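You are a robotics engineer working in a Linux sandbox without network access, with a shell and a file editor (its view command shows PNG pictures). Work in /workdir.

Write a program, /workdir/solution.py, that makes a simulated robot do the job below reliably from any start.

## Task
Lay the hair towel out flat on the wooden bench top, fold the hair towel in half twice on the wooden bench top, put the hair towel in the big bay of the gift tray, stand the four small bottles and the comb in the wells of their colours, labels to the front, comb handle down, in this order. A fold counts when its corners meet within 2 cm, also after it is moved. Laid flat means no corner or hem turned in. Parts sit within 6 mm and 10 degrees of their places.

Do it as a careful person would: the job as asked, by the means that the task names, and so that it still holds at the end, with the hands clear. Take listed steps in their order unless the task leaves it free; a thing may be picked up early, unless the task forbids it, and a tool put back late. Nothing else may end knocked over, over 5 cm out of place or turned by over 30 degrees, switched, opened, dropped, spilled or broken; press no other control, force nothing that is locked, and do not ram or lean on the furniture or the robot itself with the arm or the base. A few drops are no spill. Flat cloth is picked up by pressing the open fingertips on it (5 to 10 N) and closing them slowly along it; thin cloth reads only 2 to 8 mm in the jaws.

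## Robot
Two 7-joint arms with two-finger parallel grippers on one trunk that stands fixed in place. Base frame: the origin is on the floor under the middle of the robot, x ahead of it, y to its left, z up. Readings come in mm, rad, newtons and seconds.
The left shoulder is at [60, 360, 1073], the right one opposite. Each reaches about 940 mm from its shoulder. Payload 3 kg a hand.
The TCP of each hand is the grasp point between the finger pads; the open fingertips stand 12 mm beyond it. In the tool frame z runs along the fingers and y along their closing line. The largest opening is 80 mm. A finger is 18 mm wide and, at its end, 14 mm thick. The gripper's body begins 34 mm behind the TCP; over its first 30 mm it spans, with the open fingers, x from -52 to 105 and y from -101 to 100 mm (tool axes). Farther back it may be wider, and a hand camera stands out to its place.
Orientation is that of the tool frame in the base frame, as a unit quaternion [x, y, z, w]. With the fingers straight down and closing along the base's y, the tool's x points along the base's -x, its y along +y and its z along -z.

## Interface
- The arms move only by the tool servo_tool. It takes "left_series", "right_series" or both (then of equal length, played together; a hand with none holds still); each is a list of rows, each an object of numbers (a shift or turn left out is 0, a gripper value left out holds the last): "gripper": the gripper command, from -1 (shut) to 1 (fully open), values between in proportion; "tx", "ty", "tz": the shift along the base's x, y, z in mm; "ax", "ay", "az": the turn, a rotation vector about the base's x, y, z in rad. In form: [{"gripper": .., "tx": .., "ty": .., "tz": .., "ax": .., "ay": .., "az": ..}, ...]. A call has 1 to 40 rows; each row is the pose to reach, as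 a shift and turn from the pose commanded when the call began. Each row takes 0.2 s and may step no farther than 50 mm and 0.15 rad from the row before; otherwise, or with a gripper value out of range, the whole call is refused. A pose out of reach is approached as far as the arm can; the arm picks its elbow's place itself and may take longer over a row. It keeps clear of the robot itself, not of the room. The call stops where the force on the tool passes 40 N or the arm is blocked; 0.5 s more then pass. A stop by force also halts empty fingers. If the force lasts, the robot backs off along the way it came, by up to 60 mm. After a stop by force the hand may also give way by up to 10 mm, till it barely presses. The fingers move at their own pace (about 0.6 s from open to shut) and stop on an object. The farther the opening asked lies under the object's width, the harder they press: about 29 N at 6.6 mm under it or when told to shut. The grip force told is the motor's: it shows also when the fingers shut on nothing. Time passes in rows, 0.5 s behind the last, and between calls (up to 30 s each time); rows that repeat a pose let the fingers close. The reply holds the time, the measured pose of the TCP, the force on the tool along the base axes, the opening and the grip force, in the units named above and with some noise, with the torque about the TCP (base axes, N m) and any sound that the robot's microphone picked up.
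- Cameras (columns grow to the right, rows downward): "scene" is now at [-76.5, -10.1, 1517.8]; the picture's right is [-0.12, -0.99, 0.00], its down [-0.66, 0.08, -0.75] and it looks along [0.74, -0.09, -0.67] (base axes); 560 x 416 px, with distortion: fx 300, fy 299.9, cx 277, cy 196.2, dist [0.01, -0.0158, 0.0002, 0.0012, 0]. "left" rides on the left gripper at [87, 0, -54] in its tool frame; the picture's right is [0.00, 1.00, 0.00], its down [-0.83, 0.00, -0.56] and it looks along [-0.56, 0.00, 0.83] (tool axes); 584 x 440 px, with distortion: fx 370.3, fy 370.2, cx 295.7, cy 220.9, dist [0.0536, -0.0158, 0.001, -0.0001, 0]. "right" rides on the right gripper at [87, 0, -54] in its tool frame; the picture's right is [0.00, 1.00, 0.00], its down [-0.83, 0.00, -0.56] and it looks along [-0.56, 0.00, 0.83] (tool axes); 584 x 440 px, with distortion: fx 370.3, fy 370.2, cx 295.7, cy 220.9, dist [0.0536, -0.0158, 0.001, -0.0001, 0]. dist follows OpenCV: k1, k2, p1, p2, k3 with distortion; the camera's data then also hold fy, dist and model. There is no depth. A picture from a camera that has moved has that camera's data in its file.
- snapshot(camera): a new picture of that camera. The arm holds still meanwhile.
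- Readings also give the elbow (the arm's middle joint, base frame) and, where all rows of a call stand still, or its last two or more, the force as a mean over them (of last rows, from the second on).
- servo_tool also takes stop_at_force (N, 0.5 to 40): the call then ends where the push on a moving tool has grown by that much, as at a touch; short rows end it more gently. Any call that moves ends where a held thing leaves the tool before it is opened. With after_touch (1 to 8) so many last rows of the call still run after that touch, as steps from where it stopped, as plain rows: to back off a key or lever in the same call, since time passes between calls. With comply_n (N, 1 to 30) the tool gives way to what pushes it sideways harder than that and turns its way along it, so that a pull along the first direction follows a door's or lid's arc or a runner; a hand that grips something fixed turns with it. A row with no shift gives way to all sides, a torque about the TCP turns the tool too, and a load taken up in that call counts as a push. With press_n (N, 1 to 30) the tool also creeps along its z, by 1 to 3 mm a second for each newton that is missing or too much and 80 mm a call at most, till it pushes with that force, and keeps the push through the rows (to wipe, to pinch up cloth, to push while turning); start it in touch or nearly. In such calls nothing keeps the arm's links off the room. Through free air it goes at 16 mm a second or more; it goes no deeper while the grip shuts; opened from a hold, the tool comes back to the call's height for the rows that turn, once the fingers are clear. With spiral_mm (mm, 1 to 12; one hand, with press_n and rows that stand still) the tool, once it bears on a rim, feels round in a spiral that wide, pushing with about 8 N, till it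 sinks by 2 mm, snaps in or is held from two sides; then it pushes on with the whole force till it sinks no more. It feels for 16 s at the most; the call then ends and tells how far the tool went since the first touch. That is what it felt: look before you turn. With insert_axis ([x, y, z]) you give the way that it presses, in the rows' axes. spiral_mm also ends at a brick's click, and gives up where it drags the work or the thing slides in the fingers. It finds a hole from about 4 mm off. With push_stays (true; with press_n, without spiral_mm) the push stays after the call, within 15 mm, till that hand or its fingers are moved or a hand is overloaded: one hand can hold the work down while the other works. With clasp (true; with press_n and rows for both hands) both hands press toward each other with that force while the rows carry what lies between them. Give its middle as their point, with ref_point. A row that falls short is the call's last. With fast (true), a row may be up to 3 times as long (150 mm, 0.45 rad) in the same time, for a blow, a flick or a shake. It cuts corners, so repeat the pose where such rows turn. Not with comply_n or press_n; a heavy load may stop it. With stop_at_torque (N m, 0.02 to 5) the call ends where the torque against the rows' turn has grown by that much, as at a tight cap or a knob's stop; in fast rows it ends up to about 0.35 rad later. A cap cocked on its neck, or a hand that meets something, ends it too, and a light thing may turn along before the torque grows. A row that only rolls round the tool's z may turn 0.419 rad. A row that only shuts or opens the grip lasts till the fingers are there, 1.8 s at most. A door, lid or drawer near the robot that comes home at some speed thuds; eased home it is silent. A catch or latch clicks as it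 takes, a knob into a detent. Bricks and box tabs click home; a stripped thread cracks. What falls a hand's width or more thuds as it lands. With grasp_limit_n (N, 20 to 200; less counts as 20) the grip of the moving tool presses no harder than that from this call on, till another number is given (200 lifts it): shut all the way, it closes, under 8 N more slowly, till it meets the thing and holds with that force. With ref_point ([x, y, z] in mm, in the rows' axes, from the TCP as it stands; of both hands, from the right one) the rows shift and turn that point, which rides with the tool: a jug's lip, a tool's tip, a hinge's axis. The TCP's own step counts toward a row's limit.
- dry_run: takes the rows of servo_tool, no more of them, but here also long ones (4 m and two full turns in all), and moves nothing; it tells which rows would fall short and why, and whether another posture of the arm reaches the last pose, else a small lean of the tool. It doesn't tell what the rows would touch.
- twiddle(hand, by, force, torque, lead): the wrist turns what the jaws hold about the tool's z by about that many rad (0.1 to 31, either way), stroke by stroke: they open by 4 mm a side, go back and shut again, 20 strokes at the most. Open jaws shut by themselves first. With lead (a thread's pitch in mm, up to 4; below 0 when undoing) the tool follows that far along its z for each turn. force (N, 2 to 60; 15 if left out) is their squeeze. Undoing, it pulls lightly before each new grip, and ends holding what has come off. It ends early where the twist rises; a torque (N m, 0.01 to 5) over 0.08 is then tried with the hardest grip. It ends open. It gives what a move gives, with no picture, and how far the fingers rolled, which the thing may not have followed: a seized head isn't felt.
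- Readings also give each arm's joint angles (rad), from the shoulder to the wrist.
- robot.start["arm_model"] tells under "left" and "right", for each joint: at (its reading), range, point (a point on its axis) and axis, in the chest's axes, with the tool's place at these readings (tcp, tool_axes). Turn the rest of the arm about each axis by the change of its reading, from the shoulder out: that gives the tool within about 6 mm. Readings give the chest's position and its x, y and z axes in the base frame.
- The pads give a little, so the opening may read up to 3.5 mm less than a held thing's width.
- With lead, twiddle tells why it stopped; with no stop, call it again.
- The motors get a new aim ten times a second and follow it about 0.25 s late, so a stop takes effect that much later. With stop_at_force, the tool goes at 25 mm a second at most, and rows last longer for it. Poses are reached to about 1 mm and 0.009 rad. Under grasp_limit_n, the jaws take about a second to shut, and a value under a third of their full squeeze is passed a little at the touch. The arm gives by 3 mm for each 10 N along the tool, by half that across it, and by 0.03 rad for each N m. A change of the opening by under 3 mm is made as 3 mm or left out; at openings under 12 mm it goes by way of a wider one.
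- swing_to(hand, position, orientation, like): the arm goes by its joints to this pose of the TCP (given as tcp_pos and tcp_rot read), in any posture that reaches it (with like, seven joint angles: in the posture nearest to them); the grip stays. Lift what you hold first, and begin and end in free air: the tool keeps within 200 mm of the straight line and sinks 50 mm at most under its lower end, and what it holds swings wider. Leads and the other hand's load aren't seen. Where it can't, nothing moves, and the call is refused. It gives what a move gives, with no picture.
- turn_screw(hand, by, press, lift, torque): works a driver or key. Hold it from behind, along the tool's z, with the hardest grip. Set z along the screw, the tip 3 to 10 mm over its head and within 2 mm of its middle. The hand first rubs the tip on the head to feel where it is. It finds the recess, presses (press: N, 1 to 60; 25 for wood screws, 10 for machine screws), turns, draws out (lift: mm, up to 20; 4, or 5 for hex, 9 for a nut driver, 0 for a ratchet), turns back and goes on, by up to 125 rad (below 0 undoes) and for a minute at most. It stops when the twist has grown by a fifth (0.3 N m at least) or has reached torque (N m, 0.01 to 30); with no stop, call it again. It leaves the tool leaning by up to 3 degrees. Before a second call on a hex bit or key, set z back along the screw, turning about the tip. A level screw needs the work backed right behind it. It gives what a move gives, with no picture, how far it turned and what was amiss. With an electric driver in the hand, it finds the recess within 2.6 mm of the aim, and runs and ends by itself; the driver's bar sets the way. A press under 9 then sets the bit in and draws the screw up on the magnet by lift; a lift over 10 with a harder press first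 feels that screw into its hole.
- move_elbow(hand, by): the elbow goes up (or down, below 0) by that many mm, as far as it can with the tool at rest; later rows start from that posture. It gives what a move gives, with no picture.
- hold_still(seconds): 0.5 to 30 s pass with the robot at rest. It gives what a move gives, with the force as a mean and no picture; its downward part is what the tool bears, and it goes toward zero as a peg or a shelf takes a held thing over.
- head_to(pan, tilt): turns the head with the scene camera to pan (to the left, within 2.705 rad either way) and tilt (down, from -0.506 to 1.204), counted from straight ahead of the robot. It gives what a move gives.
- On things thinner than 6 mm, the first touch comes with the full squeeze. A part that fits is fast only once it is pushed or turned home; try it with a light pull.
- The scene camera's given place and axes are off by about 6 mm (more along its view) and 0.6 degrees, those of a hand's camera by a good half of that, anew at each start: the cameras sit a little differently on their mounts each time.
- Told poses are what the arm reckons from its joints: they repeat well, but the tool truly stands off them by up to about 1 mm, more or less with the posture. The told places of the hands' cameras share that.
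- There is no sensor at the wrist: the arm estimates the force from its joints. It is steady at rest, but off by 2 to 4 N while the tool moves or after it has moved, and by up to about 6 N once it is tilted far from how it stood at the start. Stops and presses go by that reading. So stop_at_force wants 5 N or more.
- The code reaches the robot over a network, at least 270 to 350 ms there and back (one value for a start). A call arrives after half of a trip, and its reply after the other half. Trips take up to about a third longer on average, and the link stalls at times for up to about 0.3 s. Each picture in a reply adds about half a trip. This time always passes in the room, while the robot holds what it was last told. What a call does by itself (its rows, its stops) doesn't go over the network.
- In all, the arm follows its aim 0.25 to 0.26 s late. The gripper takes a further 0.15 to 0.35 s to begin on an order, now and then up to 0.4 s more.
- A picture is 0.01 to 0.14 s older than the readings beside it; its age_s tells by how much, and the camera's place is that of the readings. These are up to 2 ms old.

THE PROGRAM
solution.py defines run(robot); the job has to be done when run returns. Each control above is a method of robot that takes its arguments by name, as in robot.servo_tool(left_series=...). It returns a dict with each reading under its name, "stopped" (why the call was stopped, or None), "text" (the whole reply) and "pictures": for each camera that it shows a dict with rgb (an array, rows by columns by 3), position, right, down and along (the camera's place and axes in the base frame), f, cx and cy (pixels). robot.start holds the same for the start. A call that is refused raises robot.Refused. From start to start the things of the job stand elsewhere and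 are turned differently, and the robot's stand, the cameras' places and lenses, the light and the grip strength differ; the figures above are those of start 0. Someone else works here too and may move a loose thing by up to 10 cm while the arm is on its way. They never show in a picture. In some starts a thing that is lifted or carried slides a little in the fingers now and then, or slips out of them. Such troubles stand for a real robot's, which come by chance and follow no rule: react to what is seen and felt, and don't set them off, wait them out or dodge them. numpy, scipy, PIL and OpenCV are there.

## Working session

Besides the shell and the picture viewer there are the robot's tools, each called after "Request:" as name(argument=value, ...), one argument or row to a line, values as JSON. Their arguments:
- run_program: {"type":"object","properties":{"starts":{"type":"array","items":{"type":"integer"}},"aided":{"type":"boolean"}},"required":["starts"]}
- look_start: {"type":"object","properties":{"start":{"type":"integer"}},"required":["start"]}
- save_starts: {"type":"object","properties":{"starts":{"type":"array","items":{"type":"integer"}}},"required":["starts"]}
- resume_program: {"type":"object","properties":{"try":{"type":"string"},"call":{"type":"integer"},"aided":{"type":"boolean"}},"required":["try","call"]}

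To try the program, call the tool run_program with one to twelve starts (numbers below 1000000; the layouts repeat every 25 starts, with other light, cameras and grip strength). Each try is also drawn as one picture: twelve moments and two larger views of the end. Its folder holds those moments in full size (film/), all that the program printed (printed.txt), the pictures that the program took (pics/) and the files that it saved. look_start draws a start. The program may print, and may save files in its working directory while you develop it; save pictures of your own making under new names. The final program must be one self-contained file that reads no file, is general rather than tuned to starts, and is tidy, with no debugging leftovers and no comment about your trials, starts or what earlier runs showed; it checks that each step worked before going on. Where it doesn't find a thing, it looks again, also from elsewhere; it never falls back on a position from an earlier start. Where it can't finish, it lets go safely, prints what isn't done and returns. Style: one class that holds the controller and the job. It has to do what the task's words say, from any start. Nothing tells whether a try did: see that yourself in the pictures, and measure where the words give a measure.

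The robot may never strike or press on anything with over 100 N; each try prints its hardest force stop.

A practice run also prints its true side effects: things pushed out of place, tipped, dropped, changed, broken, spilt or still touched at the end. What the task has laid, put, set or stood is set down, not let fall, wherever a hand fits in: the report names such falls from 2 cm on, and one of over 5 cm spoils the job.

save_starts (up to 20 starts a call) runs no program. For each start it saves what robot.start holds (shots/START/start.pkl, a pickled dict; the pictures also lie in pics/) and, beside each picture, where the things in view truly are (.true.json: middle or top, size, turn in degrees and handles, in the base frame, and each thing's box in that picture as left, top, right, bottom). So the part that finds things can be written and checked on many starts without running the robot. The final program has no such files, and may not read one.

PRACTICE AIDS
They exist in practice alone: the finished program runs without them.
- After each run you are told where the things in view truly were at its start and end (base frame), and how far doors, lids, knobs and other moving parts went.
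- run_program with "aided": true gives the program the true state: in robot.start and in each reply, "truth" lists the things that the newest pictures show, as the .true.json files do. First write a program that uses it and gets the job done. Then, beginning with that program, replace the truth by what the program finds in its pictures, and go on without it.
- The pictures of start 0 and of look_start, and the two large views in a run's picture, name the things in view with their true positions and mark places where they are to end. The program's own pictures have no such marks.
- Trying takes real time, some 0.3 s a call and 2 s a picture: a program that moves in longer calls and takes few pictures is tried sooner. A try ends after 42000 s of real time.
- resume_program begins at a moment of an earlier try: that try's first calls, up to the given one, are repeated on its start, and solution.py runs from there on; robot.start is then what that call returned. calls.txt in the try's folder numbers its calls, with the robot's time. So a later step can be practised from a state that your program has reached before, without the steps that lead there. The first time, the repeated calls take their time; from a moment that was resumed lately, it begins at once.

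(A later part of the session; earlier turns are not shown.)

```bash
cd /workdir && for d in runs/023*; do echo == $d; cut -c1-190 $d/log.txt; tail -3 $d/printed.txt; done
```

```text
== runs/023_start0
lane -235.0
{left:[0.3, 0.5, 0.7, -0.0] right:[-3.2, -0.5, -4.1, 0.6]} {right:[-0.00 0.01] left:[0.00 -0.00]}
#9 t20 survey [left] -> [pic arr] | w 80.1 80.1 | [[811, -5, 783], [679, -41, 783], [643, 95, 783], [702, -101, 783]] 0.21
#9 t20 flat_corners [pic arr] -> None | w 80.1 80.1 | 
#9 t20 long_hem [pic [<843,-27 -175 a82 f1.3> <639,90 -87 a99 f2.4> <678,60 -150 a135 f18.2> <674,-93 45 a135 f26.9>]] -> None | w 80.1 80.1 | 
#11 t24 close_up [left <639,90 -87 a99 f2.4>] -> <645,95 -97 a79 f6.1> | w 80.1 80.1 | 
#14 t37 pinch_corners [{left:<639,90 -87 a99 f2.4>}] -> None | w 7.3 80.1 | [[811, -5, 783], [679, -41, 783], [641, 85, 824], [703, -104, 783]] 0.19
#16 t48 drag_out [left] -> None | w 6.7 80.1 | [[724, -55, 783], [549, 177, 783], [682, 376, 859], [580, 97, 783]] 0.45
#18 t51 survey [right] -> [pic arr] | w 6.7 80.1 | [[724, -55, 783], [549, 177, 783], [682, 377, 858], [580, 97, 783]] 0.45
   #19 left hand out of reach, approached as far as the arm can: row 15 (row 15: the arm would meet the other arm; short by 21.0 mm and 0.017 rad)
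   #20 left hand out of reach, approached as far as the arm can: row 1 (row 1: the arm would meet the other arm; short by 27.0 mm and 0.017 rad)
#20 t58 drag_out [left] -> None | w 6.4 80.1 | [[671, -11, 783], [576, -66, 951], [641, 64, 1183], [658, -69, 869]] 0.11
#22 t60 survey [right] -> [pic arr] | w 6.4 80.1 | [[671, -11, 783], [560, -53, 953], [641, 64, 1183], [591, -61, 871]] 0.12
#22 t60 pinch_corners [{right:<986,340 -114 a48 finf>}] -> !! the corner is out of reach | w 6.4 80.1 | [[671, -11, 783], [560, -53, 953], [641, 64, 1183], [591, -61, 871]] 0.12
Laying the towel out: the corner is out of reach.
#25 t74 drag_out [left] -> None | w 6.2 80.1 | [[720, -100, 798], [632, 249, 784], [682, 377, 850], [577, 98, 784]] 0.36
#26 t77 let_go [left] -> None | w 40.3 80.1 | [[720, -100, 797], [633, 249, 784], [669, 382, 783], [577, 98, 784]] 0.39
#30 t86 survey [left] -> [pic arr] | w 80.1 80.1 | [[720, -100, 797], [633, 249, 784], [669, 382, 783], [577, 98, 784]] 0.39
#30 t86 flat_corners [pic arr] -> None | w 80.1 80.1 | 
#30 t86 long_hem [pic [<574,96 -1 a80 f1.4> <727,-108 130 a74 f2.9> <671,382 -71 a86 f4.2> <632,243 -27 a97 f7.3> <650,335 -2 a135 f17.3>]] -> None | w 80.1 80.1 | 
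#32 t89 close_up [left <574,96 -1 a80 f1.4>] -> <574,97 -2 a82 f2.4> | w 80.1 80.1 | 
#35 t97 pinch_corners [{left:<574,96 -1 a80 f1.4>}] -> None | w 4.5 80.1 | [[701, -98, 802], [633, 249, 784], [668, 381, 783], [592, 100, 837]] 0.36
#37 t109 drag_out [left] -> None | w 3.9 80.1 | [[682, 188, 783], [715, -114, 796], [594, 82, 785], [696, 374, 858]] 0.43
#39 t112 survey [right] -> [pic arr] | w 3.9 80.1 | [[682, 188, 783], [715, -114, 796], [594, 82, 785], [696, 374, 858]] 0.43
#41 t116 close_up [right <723,-121 98 a51 finf>] -> <718,-113 95 a47 finf> | w 3.9 80.1 | 
#44 t124 pinch_corners [{right:<723,-121 98 a51 finf>}] -> None | w 3.9 4.2 | [[682, 188, 783], [707, -98, 837], [594, 82, 784], [696, 374, 858]] 0.41
#48 t138 drape [55.00 438.75 90.00 800.00] -> None | w 3.9 4.2 | [[598, 129, 786], [791, -203, 814], [599, -30, 788], [807, 311, 810]] 0.54
#49 t141 let_go [left] -> None | w 40.0 4.2 | [[598, 128, 787], [791, -203, 814], [600, -31, 788], [823, 303, 797]] 0.55
#51 t145 survey [left] -> [pic arr] | w 80.1 4.2 | [[598, 128, 787], [791, -203, 814], [600, -31, 788], [823, 303, 797]] 0.55
#51 t145 long_hem [pic [<598,125 -6 a95 f0.7> <598,-33 11 a94 f0.9> <835,303 -127 a44 f22.8>] <799,-207 89 a0 finf>] -> {left:<598,125 -6 a95 f0.7> right:<799,-207 89 a0 finf>} | w 80.1 4.2 
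#53 t148 close_up [left <598,125 -6 a95 f0.7>] -> <597,126 -5 a95 f0.8> | w 80.1 4.2 | 
#56 t156 pinch_corners [{left:<598,125 -6 a95 f0.7>}] -> None | w 4.5 4.2 | [[611, 126, 845], [791, -203, 814], [601, -32, 788], [808, 302, 795]] 0.52
   #58 stopped stopped in row 2 (right hand): the force on the tool changed by as much as was asked; the commanded pose now l
#60 t169 drape [129.00 369.00 135.00 825.00] -> None | w 4.5 3.9 | [[850, 302, 820], [839, -47, 816], [602, -89, 788], [586, 323, 784]] 0.74
#61 t172 let_go [left right] -> None | w 39.5 39.8 | [[851, 304, 807], [881, -59, 785], [597, -89, 789], [585, 323, 784]] 0.86
#64 t182 survey [left] -> [pic arr] | w 79.5 79.8 | [[851, 304, 807], [881, -59, 785], [597, -89, 789], [585, 323, 784]] 0.86
#64 t182 flat_corners [pic arr] -> None | w 79.5 79.8 | 
#64 t182 long_hem [pic [<585,319 -52 a92 f0.4> <879,-63 135 a89 f0.5> <596,-90 55 a95 f0.6> <872,311 -143 a14 f49.4>]] -> None | w 79.5 79.8 | 
#66 t186 close_up [left <585,319 -52 a92 f0.4>] -> <585,322 -53 a89 f0.3> | w 79.5 79.8 | 
#69 t198 pinch_corners [{left:<585,319 -52 a92 f0.4>}] -> None | w 3.6 79.8 | [[835, 315, 809], [881, -59, 785], [585, -78, 788], [596, 311, 836]] 0.83
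#71 t210 drag_out [left] -> None | w 3.1 79.8 | [[664, 238, 783], [607, -111, 789], [652, 109, 783], [690, 372, 864]] 0.64
#73 t214 survey [right] -> [pic arr] | w 3.1 79.8 | [[664, 238, 783], [607, -111, 789], [652, 109, 783], [690, 373, 865]] 0.64
#75 t217 close_up [right <601,-115 85 a90 finf>] -> <606,-114 87 a90 f0.5> | w 3.1 79.8 | 
#78 t224 pinch_corners [{right:<601,-115 85 a90 finf>}] -> None | w 3.1 4.2 | [[664, 238, 783], [608, -93, 841], [652, 109, 783], [690, 373, 864]] 0.60
#82 t237 drape [55.00 438.75 90.00 800.00] -> None | w 3.1 4.2 | [[594, 139, 785], [799, -196, 817], [592, -20, 787], [802, 310, 816]] 0.54
#83 t240 let_go [left] -> None | w 40.3 4.2 | [[594, 138, 787], [799, -196, 817], [592, -20, 787], [820, 312, 800]] 0.55
#85 t244 survey [left] -> [pic arr] | w 80.1 4.2 | [[594, 138, 787], [799, -196, 817], [592, -20, 787], [820, 312, 800]] 0.55
#85 t244 long_hem [pic [<593,137 -10 a93 f0.7> <591,-23 8 a93 f1.0> <831,314 -125 a38 f28.5>] <799,-206 89 a0 finf>] -> {left:<831,314 -125 a38 f28.5> right:<591,-23 8 a93 f1.0>} | w 80.1 4.
#86 t247 let_go [right] -> None | w 80.1 40.3 | [[594, 138, 787], [820, -192, 801], [592, -20, 787], [820, 312, 800]] 0.56
#89 t253 survey [left] -> [pic arr] | w 80.1 80.1 | [[594, 138, 787], [820, -192, 801], [592, -20, 787], [820, 312, 800]] 0.56
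#89 t253 flat_corners [pic arr] -> None | w 80.1 80.1 | 
#89 t253 long_hem [pic [<593,138 -10 a93 f0.6> <591,-23 9 a92 f0.6> <832,-201 126 a44 f23.1> <831,315 -124 a38 f27.7>]] -> {left:<831,315 -124 a38 f27.7> right:<591,-23 9 a92 f0.6>} | w 80.1
#91 t258 close_up [left <831,315 -124 a38 f27.7>] -> <817,304 -120 a54 finf> | w 80.1 80.1 | 
#92 t258 close_up [right <591,-23 9 a92 f0.6>] -> <587,-24 8 a91 f0.6> | w 80.1 80.1 | 
#95 t273 pinch_corners [{left:<831,315 -124 a38 f27.7> right:<591,-23 9 a92 f0.6>}] -> None | w 4.8 4.8 | [[596, 141, 787], [805, -194, 798], [606, -10, 840], [796, 301, 844]] 0.51
   #97 stopped stopped in row 5 (right hand): the force on the tool changed by as much as was asked; the commanded pose now l
#99 t287 drape [129.00 369.00 135.00 825.00] -> None | w 4.8 4.5 | [[590, 322, 785], [624, -91, 783], [845, -59, 820], [826, 325, 824]] 0.74
#100 t290 let_go [left right] -> None | w 39.8 39.5 | [[586, 320, 789], [624, -91, 783], [841, -61, 788], [872, 327, 783]] 0.87
FAILED the towel could not be laid flat
== runs/023_start1
lane -135.0
{left:[-4.6, -3.5, 4.8, -0.4] right:[-3.0, 0.0, -5.6, 0.3]} {right:[0.02 -0.00] left:[0.03 -0.01]}
#9 t19 survey [left] -> [pic arr] | w 79.9 79.9 | [[807, 200, 783], [705, 99, 784], [594, 165, 783], [751, 54, 784]] 0.20
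#9 t19 flat_corners [pic arr] -> None | w 79.9 79.9 | 
#9 t19 long_hem [pic [<593,166 -37 a88 f0.6> <846,202 -138 a78 f4.8> <740,41 91 a106 f7.6> <716,186 -80 a111 f10.9> <839,144 154 a136 f22.0>]] -> None | w 79.9 79.9 | 
#11 t22 close_up [left <593,166 -37 a88 f0.6>] -> <593,166 -39 a83 f2.1> | w 79.9 79.9 | 
#14 t35 pinch_corners [{left:<593,166 -37 a88 f0.6>}] -> None | w 4.8 79.9 | [[807, 200, 783], [705, 99, 784], [598, 154, 812], [764, 44, 783]] 0.19
#16 t45 drag_out [left] -> None | w 4.8 79.9 | [[625, -4, 786], [592, 263, 783], [686, 476, 823], [635, 210, 783]] 0.40
#18 t50 survey [right] -> [pic arr] | w 4.8 79.9 | [[625, -4, 786], [592, 263, 783], [686, 476, 823], [635, 210, 783]] 0.40
#20 t53 close_up [right <628,-6 66 a95 finf>] -> <625,-7 63 a90 f2.5> | w 4.8 79.9 | 
#23 t64 pinch_corners [{right:<628,-6 66 a95 finf>}] -> None | w 4.8 5.9 | [[633, 5, 842], [592, 263, 783], [686, 476, 823], [636, 206, 783]] 0.36
#27 t77 drape [155.00 438.75 90.00 800.00] -> None | w 4.8 4.4 | [[804, -103, 816], [580, 235, 783], [791, 416, 783], [595, 76, 784]] 0.57
#28 t81 let_go [left] -> None | w 39.6 4.4 | [[804, -103, 817], [580, 235, 783], [799, 414, 794], [595, 75, 784]] 0.58
#30 t85 survey [left] -> [pic arr] | w 79.5 4.4 | [[804, -103, 817], [580, 235, 783], [799, 414, 794], [595, 75, 784]] 0.59
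#30 t85 long_hem [pic [<594,77 10 a95 f0.8> <578,236 -7 a93 f0.8> <804,419 -98 a57 f16.1>] <800,-106 90 a0 finf>] -> {left:<578,236 -7 a93 f0.8> right:<800,-106 90 a0 finf>} | w 79.5 4.4 | 
#32 t88 close_up [left <578,236 -7 a93 f0.8>] -> <578,235 -7 a93 f2.1> | w 79.5 4.4 | 
#35 t98 pinch_corners [{left:<578,236 -7 a93 f0.8>}] -> None | w 3.3 4.4 | [[804, -103, 817], [594, 236, 834], [792, 414, 785], [596, 76, 784]] 0.56
   #37 stopped stopped in row 3 (right hand): the force on the tool changed by as much as was asked; the commanded pose now l
#39 t111 drape [129.00 369.00 135.00 825.00] -> None | w 3.0 4.4 | [[849, -55, 821], [838, 318, 809], [587, 329, 783], [626, -83, 783]] 0.76
#40 t114 let_go [left right] -> None | w 40.0 40.3 | [[838, -62, 783], [876, 319, 788], [586, 329, 783], [626, -83, 783]] 0.83
#43 t124 survey [left] -> [pic arr] | w 79.9 79.9 | [[838, -62, 783], [876, 319, 788], [586, 329, 783], [626, -83, 783]] 0.83
#43 t124 flat_corners [pic arr] -> None | w 79.9 79.9 | 
#43 t124 long_hem [pic [<585,329 -49 a93 f0.5> <624,-79 56 a92 f0.5> <876,323 -136 a83 f0.7> <864,-39 147 a109 f11.0> <866,-26 172 a121 f11.6> <838,-51 92 a121 f15.3>]] -> None | w 79.9 79.9
#45 t127 close_up [left <585,329 -49 a93 f0.5>] -> <586,328 -48 a92 f2.9> | w 79.9 79.9 | 
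#48 t135 pinch_corners [{left:<585,329 -49 a93 f0.5>}] -> None | w 4.4 79.9 | [[835, -64, 783], [864, 331, 787], [599, 325, 839], [614, -72, 783]] 0.81
#50 t146 drag_out [left] -> None | w 4.4 79.9 | [[622, -21, 783], [684, 238, 783], [699, 481, 860], [673, 169, 782]] 0.46
#52 t150 survey [right] -> [pic arr] | w 4.4 79.9 | [[622, -21, 783], [684, 238, 783], [699, 481, 860], [673, 169, 782]] 0.46
#54 t154 close_up [right <617,-23 87 a89 finf>] -> <623,-23 90 a89 f1.3> | w 4.4 79.9 | 
#57 t162 pinch_corners [{right:<617,-23 87 a89 finf>}] -> None | w 4.4 4.4 | [[632, -6, 842], [684, 238, 783], [699, 482, 860], [672, 169, 782]] 0.42
#61 t174 drape [155.00 438.75 90.00 800.00] -> None | w 4.4 4.4 | [[808, -101, 817], [592, 241, 783], [809, 417, 811], [587, 75, 783]] 0.57
#62 t177 let_go [left] -> None | w 39.6 4.4 | [[809, -100, 817], [592, 241, 783], [820, 416, 797], [587, 75, 783]] 0.58
#64 t181 survey [left] -> [pic arr] | w 79.5 4.4 | [[808, -100, 817], [592, 241, 783], [820, 416, 797], [587, 75, 783]] 0.58
#64 t181 long_hem [pic [<585,76 8 a89 f0.5> <590,242 -10 a90 f0.8> <827,422 -113 a39 f25.7>] <799,-105 90 a0 finf>] -> {left:<827,422 -113 a39 f25.7> right:<585,76 8 a89 f0.5>} | w 79.5 4.4 
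#65 t185 let_go [right] -> None | w 79.5 40.3 | [[821, -99, 802], [592, 241, 783], [820, 416, 797], [587, 75, 783]] 0.59
#68 t191 survey [left] -> [pic arr] | w 79.5 79.9 | [[821, -99, 801], [592, 241, 783], [820, 416, 797], [587, 75, 783]] 0.59
#68 t191 flat_corners [pic arr] -> None | w 79.5 79.9 | 
#68 t191 long_hem [pic [<585,76 9 a89 f0.4> <590,242 -10 a91 f0.7> <832,-101 114 a46 f21.2> <827,423 -112 a38 f26.8>]] -> {left:<827,423 -112 a38 f26.8> right:<585,76 9 a89 f0.4>} | w 79.5 7
#70 t196 close_up [left <827,423 -112 a38 f26.8>] -> <819,409 -112 a50 finf> | w 79.5 79.9 | 
#71 t196 close_up [right <585,76 9 a89 f0.4>] -> <583,72 8 a89 f0.5> | w 79.5 79.9 | 
#74 t215 pinch_corners [{left:<827,423 -112 a38 f26.8> right:<585,76 9 a89 f0.4>}] -> None | w 8.1 4.8 | [[803, -100, 801], [601, 246, 783], [809, 396, 842], [602, 76, 839]] 0.54
   #76 stopped stopped in row 4 (left hand): the force on the tool changed by as much as was asked; the commanded pose now li
#78 t230 drape [129.00 369.00 135.00 825.00] -> None | w 7.4 4.4 | [[583, -89, 783], [591, 325, 783], [847, 317, 820], [842, -58, 818]] 0.79
#79 t233 let_go [left right] -> None | w 40.3 40.3 | [[582, -88, 783], [590, 325, 783], [853, 331, 783], [869, -50, 790]] 0.89
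#82 t244 survey [left] -> [pic arr] | w 79.9 79.9 | [[582, -88, 783], [590, 325, 783], [853, 331, 783], [869, -50, 790]] 0.89
#82 t244 flat_corners [pic arr] -> None | w 79.9 79.9 | 
#82 t244 long_hem [pic [<588,325 -56 a91 f0.3> <581,-83 52 a91 f0.3> <870,-46 141 a84 f0.8> <850,335 -127 a86 f2.1>]] -> None | w 79.9 79.9 | 
#84 t247 close_up [left <581,-83 52 a91 f0.3>] -> <581,-88 54 a88 f0.7> | w 79.9 79.9 | 
#87 t260 pinch_corners [{left:<581,-83 52 a91 f0.3>}] -> None | w 5.9 79.9 | [[595, -80, 841], [570, 312, 783], [853, 331, 783], [858, -70, 787]] 0.87
#89 t273 drag_out [left] -> None | w 4.4 79.9 | [[691, 479, 865], [704, 210, 783], [673, -20, 784], [710, 302, 787]] 0.47
#91 t278 survey [right] -> [pic arr] | w 4.4 79.9 | [[691, 479, 865], [704, 210, 783], [673, -20, 784], [710, 302, 787]] 0.47
#93 t281 close_up [right <677,-22 88 a58 finf>] -> <677,-21 86 a55 finf> | w 4.4 79.9 | 
#96 t294 pinch_corners [{right:<677,-22 88 a58 finf>}] -> None | w 4.4 7.0 | [[691, 479, 865], [704, 210, 783], [678, -6, 827], [710, 302, 787]] 0.45
#100 t307 drape [155.00 438.75 90.00 800.00] -> None | w 4.4 7.0 | [[800, 416, 818], [588, 74, 783], [801, -103, 805], [598, 230, 787]] 0.55
#101 t310 let_go [left] -> None | w 39.6 7.0 | [[825, 415, 789], [588, 74, 783], [800, -102, 805], [598, 230, 787]] 0.57
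#103 t314 survey [left] -> [pic arr] | w 79.5 7.0 | [[825, 415, 789], [588, 74, 783], [800, -102, 805], [598, 230, 787]] 0.57
#103 t314 long_hem [pic [<586,75 10 a90 f0.6> <597,231 -5 a90 f0.7> <825,416 -115 a49 f19.4>] <798,-106 90 a0 finf>] -> None | w 79.5 7.0 | 
#104 t319 let_go [right] -> None | w 79.5 40.0 | [[825, 415, 789], [588, 74, 783], [810, -103, 784], [598, 230, 787]] 0.60
FAILED the towel could not be laid flat
== runs/023_start2
lane -135.0
{left:[-2.1, 1.6, 3.2, 0.3] right:[-5.3, -0.9, -3.3, -0.0]} {right:[0.02 -0.02] left:[-0.01 -0.02]}
#9 t19 survey [left] -> [pic arr] | w 80.1 80.1 | [[823, 117, 783], [687, 71, 784], [616, 182, 784], [710, 5, 783]] 0.20
#9 t19 flat_corners [pic arr] -> None | w 80.1 80.1 | 
#9 t19 long_hem [pic [<611,180 -61 a90 f0.3> <856,104 -161 a72 f5.3>]] -> None | w 80.1 80.1 | 
#11 t22 close_up [left <611,180 -61 a90 f0.3>] -> <615,182 -63 a86 f2.4> | w 80.1 80.1 | 
#14 t34 pinch_corners [{left:<611,180 -61 a90 f0.3>}] -> None | w 4.9 80.1 | [[823, 117, 783], [688, 71, 783], [616, 167, 811], [717, -7, 783]] 0.19
#16 t44 drag_out [left] -> None | w 4.5 80.1 | [[620, -12, 786], [610, 257, 787], [682, 478, 836], [641, 219, 783]] 0.40
#18 t49 survey [right] -> [pic arr] | w 4.5 80.1 | [[620, -12, 785], [610, 257, 787], [682, 478, 836], [641, 219, 783]] 0.40
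#20 t52 close_up [right <626,-12 62 a93 finf>] -> <621,-15 58 a84 f1.8> | w 4.5 80.1 | 
#23 t64 pinch_corners [{right:<626,-12 62 a93 finf>}] -> None | w 4.5 8.4 | [[631, -1, 837], [610, 257, 787], [682, 478, 836], [640, 217, 783]] 0.37
#27 t77 drape [155.00 438.75 90.00 800.00] -> None | w 4.2 8.0 | [[799, -99, 815], [576, 236, 784], [791, 416, 789], [595, 70, 783]] 0.57
#28 t80 let_go [left] -> None | w 40.2 8.0 | [[798, -99, 815], [576, 236, 784], [791, 413, 797], [595, 69, 783]] 0.57
#30 t84 survey [left] -> [pic arr] | w 80.1 8.0 | [[799, -99, 815], [576, 236, 784], [791, 413, 797], [595, 69, 783]] 0.57
#30 t84 long_hem [pic [<591,69 13 a94 f0.6> <571,236 -9 a91 f0.8> <796,415 -98 a51 f18.8>] <799,-106 89 a0 finf>] -> {left:<571,236 -9 a91 f0.8> right:<799,-106 89 a0 finf>} | w 80.1 8.0 | 
#32 t87 close_up [left <571,236 -9 a91 f0.8>] -> <574,237 -8 a91 f1.9> | w 80.1 8.0 | 
#35 t95 pinch_corners [{left:<571,236 -9 a91 f0.8>}] -> None | w 3.8 8.0 | [[798, -99, 815], [594, 233, 841], [783, 414, 792], [597, 71, 783]] 0.54
   #37 stopped stopped in row 2 (left hand): the force on the tool changed by as much as was asked; the commanded pose now li
#39 t108 drape [129.00 369.00 135.00 825.00] -> None | w 3.8 6.3 | [[842, -50, 816], [847, 303, 817], [600, 354, 783], [583, -58, 783]] 0.77
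#40 t111 let_go [left right] -> None | w 39.5 40.2 | [[853, -41, 799], [802, 304, 789], [600, 354, 783], [583, -58, 783]] 0.81
#43 t121 survey [left] -> [pic arr] | w 79.8 80.1 | [[853, -41, 799], [802, 304, 789], [600, 354, 783], [583, -58, 783]] 0.81
#43 t121 flat_corners [pic arr] -> None | w 79.8 80.1 | 
#43 t121 long_hem [pic [<578,-57 53 a94 f0.5> <595,351 -60 a92 f0.5> <834,305 -134 a101 f4.3> <855,-44 150 a47 f22.6>]] -> None | w 79.8 80.1 | 
#45 t124 close_up [left <578,-57 53 a94 f0.5>] -> <582,-58 54 a94 f1.1> | w 79.8 80.1 | 
#48 t137 pinch_corners [{left:<578,-57 53 a94 f0.5>}] -> None | w 4.9 80.1 | [[837, -54, 803], [876, 308, 784], [583, 342, 783], [594, -47, 835]] 0.80
#50 t151 drag_out [left] -> None | w 4.2 80.1 | [[693, 302, 783], [643, -16, 786], [644, 227, 783], [688, 474, 861]] 0.62
#52 t155 survey [right] -> [pic arr] | w 4.2 80.1 | [[693, 302, 783], [643, -16, 786], [644, 227, 783], [689, 474, 861]] 0.62
#54 t158 close_up [right <641,-16 80 a92 finf>] -> <644,-17 80 a90 f2.4> | w 4.2 80.1 | 
#57 t167 pinch_corners [{right:<641,-16 80 a92 finf>}] -> None | w 4.2 4.2 | [[693, 302, 783], [648, 1, 839], [644, 227, 783], [689, 473, 861]] 0.58
#61 t181 drape [155.00 438.75 90.00 800.00] -> None | w 4.2 4.2 | [[583, 235, 783], [801, -100, 814], [595, 64, 786], [801, 410, 802]] 0.55
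#62 t184 let_go [left] -> None | w 40.2 4.2 | [[583, 233, 783], [801, -101, 814], [595, 63, 788], [814, 406, 796]] 0.56
#64 t188 survey [left] -> [pic arr] | w 80.1 4.2 | [[583, 233, 783], [800, -101, 814], [595, 63, 788], [814, 406, 796]] 0.56
#64 t188 long_hem [pic [<591,62 14 a93 f0.5> <578,233 -8 a91 f0.6> <819,404 -129 a44 f22.7>] <799,-107 90 a0 finf>] -> {left:<578,233 -8 a91 f0.6> right:<799,-107 90 a0 finf>} | w 80.1 4.2 |
#66 t191 close_up [left <578,233 -8 a91 f0.6>] -> <582,233 -7 a92 f2.5> | w 80.1 4.2 | 
#69 t203 pinch_corners [{left:<578,233 -8 a91 f0.6>}] -> None | w 5.9 4.2 | [[596, 228, 845], [801, -100, 814], [597, 63, 789], [798, 406, 792]] 0.52
   #71 stopped stopped in row 2 (left hand): the force on the tool changed by as much as was asked; the commanded pose now li
#73 t216 drape [129.00 369.00 135.00 825.00] -> None | w 5.9 3.8 | [[838, 313, 808], [847, -46, 817], [593, -74, 787], [599, 339, 784]] 0.75
#74 t219 let_go [left right] -> None | w 39.9 39.9 | [[785, 280, 788], [849, -48, 798], [593, -74, 788], [599, 339, 784]] 0.81
#77 t229 survey [left] -> [pic arr] | w 79.8 79.8 | [[785, 280, 788], [849, -48, 798], [593, -74, 788], [599, 339, 784]] 0.81
#77 t229 flat_corners [pic arr] -> None | w 79.8 79.8 | 
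#77 t229 long_hem [pic [<590,-74 57 a89 f0.3> <595,336 -54 a92 f0.6> <828,296 -132 a124 f10.6> <854,-49 136 a46 f22.6>]] -> None | w 79.8 79.8 | 
#79 t232 close_up [left <590,-74 57 a89 f0.3>] -> <593,-72 54 a95 f1.2> | w 79.8 79.8 | 
#82 t242 pinch_corners [{left:<590,-74 57 a89 f0.3>}] -> None | w 4.5 79.8 | [[884, 303, 783], [856, -56, 799], [598, -60, 844], [587, 327, 784]] 0.82
#84 t255 drag_out [left] -> None | w 4.5 79.8 | [[667, -21, 786], [698, 300, 784], [698, 476, 863], [716, 195, 783]] 0.48
#86 t259 survey [right] -> [pic arr] | w 4.5 79.8 | [[667, -21, 786], [698, 300, 784], [698, 476, 863], [716, 195, 783]] 0.48
#88 t262 close_up [right <671,-19 85 a53 finf>] -> <671,-20 82 a50 finf> | w 4.5 79.8 | 
#91 t275 pinch_corners [{right:<671,-19 85 a53 finf>}] -> None | w 4.5 5.6 | [[682, -6, 825], [698, 300, 784], [698, 476, 863], [716, 195, 783]] 0.46
#95 t288 drape [155.00 438.75 90.00 800.00] -> None | w 4.5 5.6 | [[809, -103, 799], [604, 226, 783], [809, 413, 815], [594, 71, 784]] 0.53
#96 t291 let_go [left] -> None | w 39.5 5.6 | [[809, -102, 800], [605, 223, 783], [830, 409, 785], [594, 69, 785]] 0.56
#98 t295 survey [left] -> [pic arr] | w 79.4 5.6 | [[809, -102, 800], [605, 223, 783], [830, 409, 785], [594, 69, 785]] 0.56
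#98 t295 long_hem [pic [<590,67 12 a93 f0.5> <600,222 -4 a88 f0.5> <825,401 -117 a47 f21.0>] <799,-106 90 a0 finf>] -> None | w 79.4 5.6 | 
#99 t298 let_go [right] -> None | w 79.4 39.5 | [[813, -108, 783], [605, 223, 783], [830, 409, 785], [594, 69, 785]] 0.59
#102 t304 survey [left] -> [pic arr] | w 79.4 79.4 | [[813, -108, 783], [605, 223, 783], [830, 409, 785], [594, 69, 785]] 0.59
#102 t304 flat_corners [pic arr] -> None | w 79.4 79.4 | 
#102 t304 long_hem [pic [<590,67 12 a94 f0.4> <600,222 -5 a87 f0.6> <804,-109 82 a86 f5.0> <830,-92 148 a109 f10.3> <825,401 -117 a47 f21.3>]] -> {left:<600,222 -5 a87 f0.6> right:<804,-109 
#104 t309 close_up [left <600,222 -5 a87 f0.6>] -> <603,222 -4 a88 f1.9> | w 79.4 79.4 | 
#105 t309 close_up [right <804,-109 82 a86 f5.0>] -> <813,-107 98 a57 finf> | w 79.4 79.4 | 
#108 t324 pinch_corners [{left:<600,222 -5 a87 f0.6> right:<804,-109 82 a86 f5.0>}] -> None | w 5.9 7.0 | [[815, -95, 831], [623, 222, 840], [812, 411, 796], [601, 61, 784]] 0.54
   #110 stopped stopped in row 5 (left hand): the force on the tool changed by as much as was asked; the commanded pose now li
#112 t338 drape [129.00 369.00 135.00 825.00] -> None | w 3.5 7.0 | [[850, -63, 812], [834, 320, 794], [590, 345, 783], [584, -69, 785]] 0.81
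#113 t341 let_go [left right] -> None | w 39.5 39.9 | [[860, -72, 784], [874, 321, 788], [589, 346, 783], [581, -69, 785]] 0.93
FAILED the towel could not be laid flat
== runs/023_start6
lane -135.0
{left:[2.2, -4.5, 5.4, -0.2] right:[1.7, -1.6, 2.1, -0.2]} {right:[0.06 -0.07] left:[0.02 -0.05]}
#9 t19 survey [left] -> [pic arr] | w 79.9 79.9 | [[776, 137, 783], [636, 98, 783], [599, 229, 783], [671, 43, 785]] 0.20
#9 t19 flat_corners [pic arr] -> None | w 79.9 79.9 | 
#9 t19 long_hem [pic [<594,226 -85 a97 f1.6> <806,120 -170 a79 f1.7> <632,198 -150 a128 f15.4> <650,41 63 a125 f17.4>]] -> None | w 79.9 79.9 | 
#11 t23 close_up [left <594,226 -85 a97 f1.6>] -> <598,230 -91 a86 f2.3> | w 79.9 79.9 | 
#14 t31 pinch_corners [{left:<594,226 -85 a97 f1.6>}] -> None | w 8.2 79.9 | [[776, 137, 783], [636, 98, 783], [595, 218, 840], [672, 38, 783]] 0.19
#16 t42 drag_out [left] -> None | w 8.2 79.9 | [[692, 10, 788], [564, 252, 787], [688, 479, 860], [683, 216, 783]] 0.39
#18 t46 survey [right] -> [pic arr] | w 8.2 79.9 | [[692, 10, 788], [564, 252, 787], [687, 479, 860], [683, 216, 783]] 0.39
#20 t50 close_up [right <681,12 113 a91 finf>] -> <693,10 125 a90 f0.6> | w 8.2 79.9 | 
#23 t60 pinch_corners [{right:<681,12 113 a91 finf>}] -> None | w 8.2 4.8 | [[687, 23, 843], [565, 252, 788], [688, 479, 860], [684, 212, 783]] 0.36
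#27 t72 drape [155.00 438.75 90.00 800.00] -> None | w 8.2 4.8 | [[797, -103, 818], [586, 235, 785], [798, 416, 813], [607, 101, 783]] 0.55
#28 t75 let_go [left] -> None | w 40.1 4.8 | [[797, -104, 818], [586, 233, 785], [815, 416, 786], [608, 101, 783]] 0.59
#30 t79 survey [left] -> [pic arr] | w 79.9 4.8 | [[797, -103, 818], [586, 233, 785], [815, 416, 786], [608, 101, 783]] 0.59
#30 t79 long_hem [pic [<604,100 2 a91 f0.5> <582,232 -7 a91 f0.7> <811,414 -96 a84 f1.1>] <799,-105 89 a0 finf>] -> None | w 79.9 4.8 | 
#31 t83 let_go [right] -> None | w 79.9 39.4 | [[822, -102, 792], [586, 233, 785], [815, 416, 786], [608, 101, 783]] 0.61
#34 t89 survey [left] -> [pic arr] | w 79.9 79.6 | [[822, -102, 792], [586, 233, 785], [815, 416, 786], [608, 101, 783]] 0.61
#34 t89 flat_corners [pic arr] -> None | w 79.9 79.6 | 
#34 t89 long_hem [pic [<604,100 2 a91 f0.5> <582,232 -7 a91 f0.7> <811,415 -96 a83 f0.9> <822,-103 113 a49 f19.8>]] -> None | w 79.9 79.6 | 
#36 t92 close_up [left <582,232 -7 a91 f0.7>] -> <583,232 -7 a91 f0.7> | w 79.9 79.6 | 
#39 t100 pinch_corners [{left:<582,232 -7 a91 f0.7>}] -> None | w 4.4 79.6 | [[804, -102, 787], [605, 230, 843], [795, 416, 785], [606, 115, 783]] 0.57
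#41 t112 drag_out [left] -> None | w 3.7 79.6 | [[646, 235, 783], [695, 473, 864], [663, 338, 783], [627, 316, 783]] 0.26
#43 t116 survey [right] -> [pic arr] | w 3.7 79.6 | [[646, 235, 783], [695, 473, 865], [663, 338, 783], [627, 316, 783]] 0.26
   #44 left hand out of reach, approached as far as the arm can: row 15 (row 15: the arm would meet the other arm; short by 33.0 mm and 0.017 rad)
   #45 left hand out of reach, approached as far as the arm can: row 1 (row 1: the arm would meet the other arm; short by 28.0 mm and 0.0 rad)
#45 t124 drag_out [left] -> None | w 3.7 79.6 | [[698, 220, 825], [650, 170, 1188], [640, 221, 952], [594, 65, 922]] 0.15
#47 t126 survey [right] -> [pic arr] | w 3.7 79.6 | [[700, 191, 818], [650, 169, 1188], [637, 211, 948], [585, 55, 925]] 0.14
#47 t126 pinch_corners [{right:<986,522 -114 a47 finf>}] -> !! the corner is out of reach | w 3.7 79.6 | [[700, 191, 818], [650, 169, 1188], [637, 211, 948], [585, 55, 925]] 0.14
Laying the towel out: the corner is out of reach.
   #48 right hand out of reach, approached as far as the arm can: row 1 (row 1: the arm would meet the other arm; short by 0.0 mm and 0.07 rad)
   #49 left hand out of reach, approached as far as the arm can: row 2 (row 2: the arm would meet the other arm; short by 11.0 mm and 0.017 rad)
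   #50 left hand out of reach, approached as far as the arm can: row 1 (row 1: the arm would meet the other arm; short by 28.0 mm and 0.0 rad)
#50 t131 drag_out [left] -> None | w 3.7 79.6 | [[708, 167, 784], [650, 153, 1155], [629, 192, 913], [581, 34, 891]] 0.14
   #51 left hand out of reach, approached as far as the arm can: row 7 (row 7: the arm would meet the other arm; short by 10.0 mm and 0.0 rad)
#51 t134 let_go [left] -> None | w 39.8 79.6 | [[715, 165, 783], [600, 244, 783], [673, 216, 785], [573, 41, 783]] 0.26
#55 t142 survey [left] -> [pic arr] | w 79.9 79.6 | [[715, 165, 783], [600, 244, 783], [673, 216, 785], [573, 41, 783]] 0.26
#55 t142 flat_corners [pic arr] -> None | w 79.9 79.6 | 
#55 t142 long_hem [pic [<594,244 -71 a78 f1.8> <545,31 44 a110 f6.8> <761,121 169 a107 f11.9> <553,144 -57 a115 f12.2> <671,214 -103 a131 f40.1> <644,203 83 a136 f49.0>]] -> None | w 79.9 79
#57 t146 close_up [left <594,244 -71 a78 f1.8>] -> <596,247 -73 a76 f4.6> | w 79.9 79.6 | 
#60 t155 pinch_corners [{left:<594,244 -71 a78 f1.8>}] -> None | w 4.8 79.6 | [[715, 165, 783], [606, 226, 843], [673, 216, 785], [573, 41, 783]] 0.25
#62 t166 drag_out [left] -> None | w 4.4 79.6 | [[682, 198, 783], [694, 469, 865], [669, 314, 783], [553, 6, 783]] 0.56
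#64 t170 survey [right] -> [pic arr] | w 4.4 79.6 | [[682, 198, 783], [694, 469, 864], [669, 314, 783], [553, 6, 783]] 0.56
#66 t173 close_up [right <551,6 71 a70 finf>] -> <550,2 75 a80 f5.8> | w 4.4 79.6 | 
#69 t181 pinch_corners [{right:<551,6 71 a70 finf>}] -> None | w 4.4 4.8 | [[681, 198, 783], [694, 469, 864], [669, 314, 783], [558, 17, 827]] 0.51
#73 t194 drape [155.00 438.75 90.00 800.00] -> None | w 4.4 4.8 | [[597, 63, 783], [804, 405, 817], [596, 238, 783], [804, -102, 802]] 0.54
#74 t198 let_go [left] -> None | w 40.5 4.8 | [[597, 63, 783], [816, 405, 804], [596, 238, 783], [804, -102, 802]] 0.56
#76 t202 survey [left] -> [pic arr] | w 79.9 4.8 | [[597, 63, 783], [816, 405, 804], [596, 238, 783], [804, -102, 802]] 0.56
#76 t202 long_hem [pic [<593,62 9 a88 f0.4> <593,236 -10 a90 f0.4> <827,412 -115 a42 f24.2>] <799,-106 89 a0 finf>] -> {left:<827,412 -115 a42 f24.2> right:<593,62 9 a88 f0.4>} | w 79.9 4.8 
#77 t206 let_go [right] -> None | w 79.9 39.8 | [[597, 63, 783], [816, 405, 804], [596, 238, 783], [834, -96, 790]] 0.57
#80 t212 survey [left] -> [pic arr] | w 79.9 79.9 | [[597, 63, 783], [816, 405, 804], [596, 238, 783], [834, -96, 790]] 0.57
#80 t212 flat_corners [pic arr] -> None | w 79.9 79.9 | 
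#80 t212 long_hem [pic [<593,62 9 a88 f0.3> <593,236 -9 a90 f0.4> <834,-95 122 a45 f22.1> <828,411 -115 a40 f24.7>]] -> {left:<828,411 -115 a40 f24.7> right:<593,62 9 a88 f0.3>} | w 79.9 79.
#82 t217 close_up [left <828,411 -115 a40 f24.7>] -> <814,395 -117 a58 finf> | w 79.9 79.9 | 
#83 t217 close_up [right <593,62 9 a88 f0.3>] -> <595,62 10 a88 f0.5> | w 79.9 79.9 | 
#86 t231 pinch_corners [{left:<828,411 -115 a40 f24.7> right:<593,62 9 a88 f0.3>}] -> None | w 8.5 4.8 | [[613, 56, 837], [796, 386, 853], [604, 243, 783], [820, -96, 797]] 0.51
   #88 stopped stopped in row 3 (right hand): the force on the tool changed by as much as was asked; the commanded pose now l
#90 t246 drape [129.00 369.00 135.00 825.00] -> None | w 7.8 4.4 | [[854, -40, 818], [836, 319, 824], [610, 339, 783], [590, -72, 783]] 0.73
#91 t249 let_go [left right] -> None | w 39.8 40.5 | [[878, -33, 787], [873, 326, 783], [588, 342, 783], [590, -72, 783]] 0.89
FAILED the towel could not be laid flat
```

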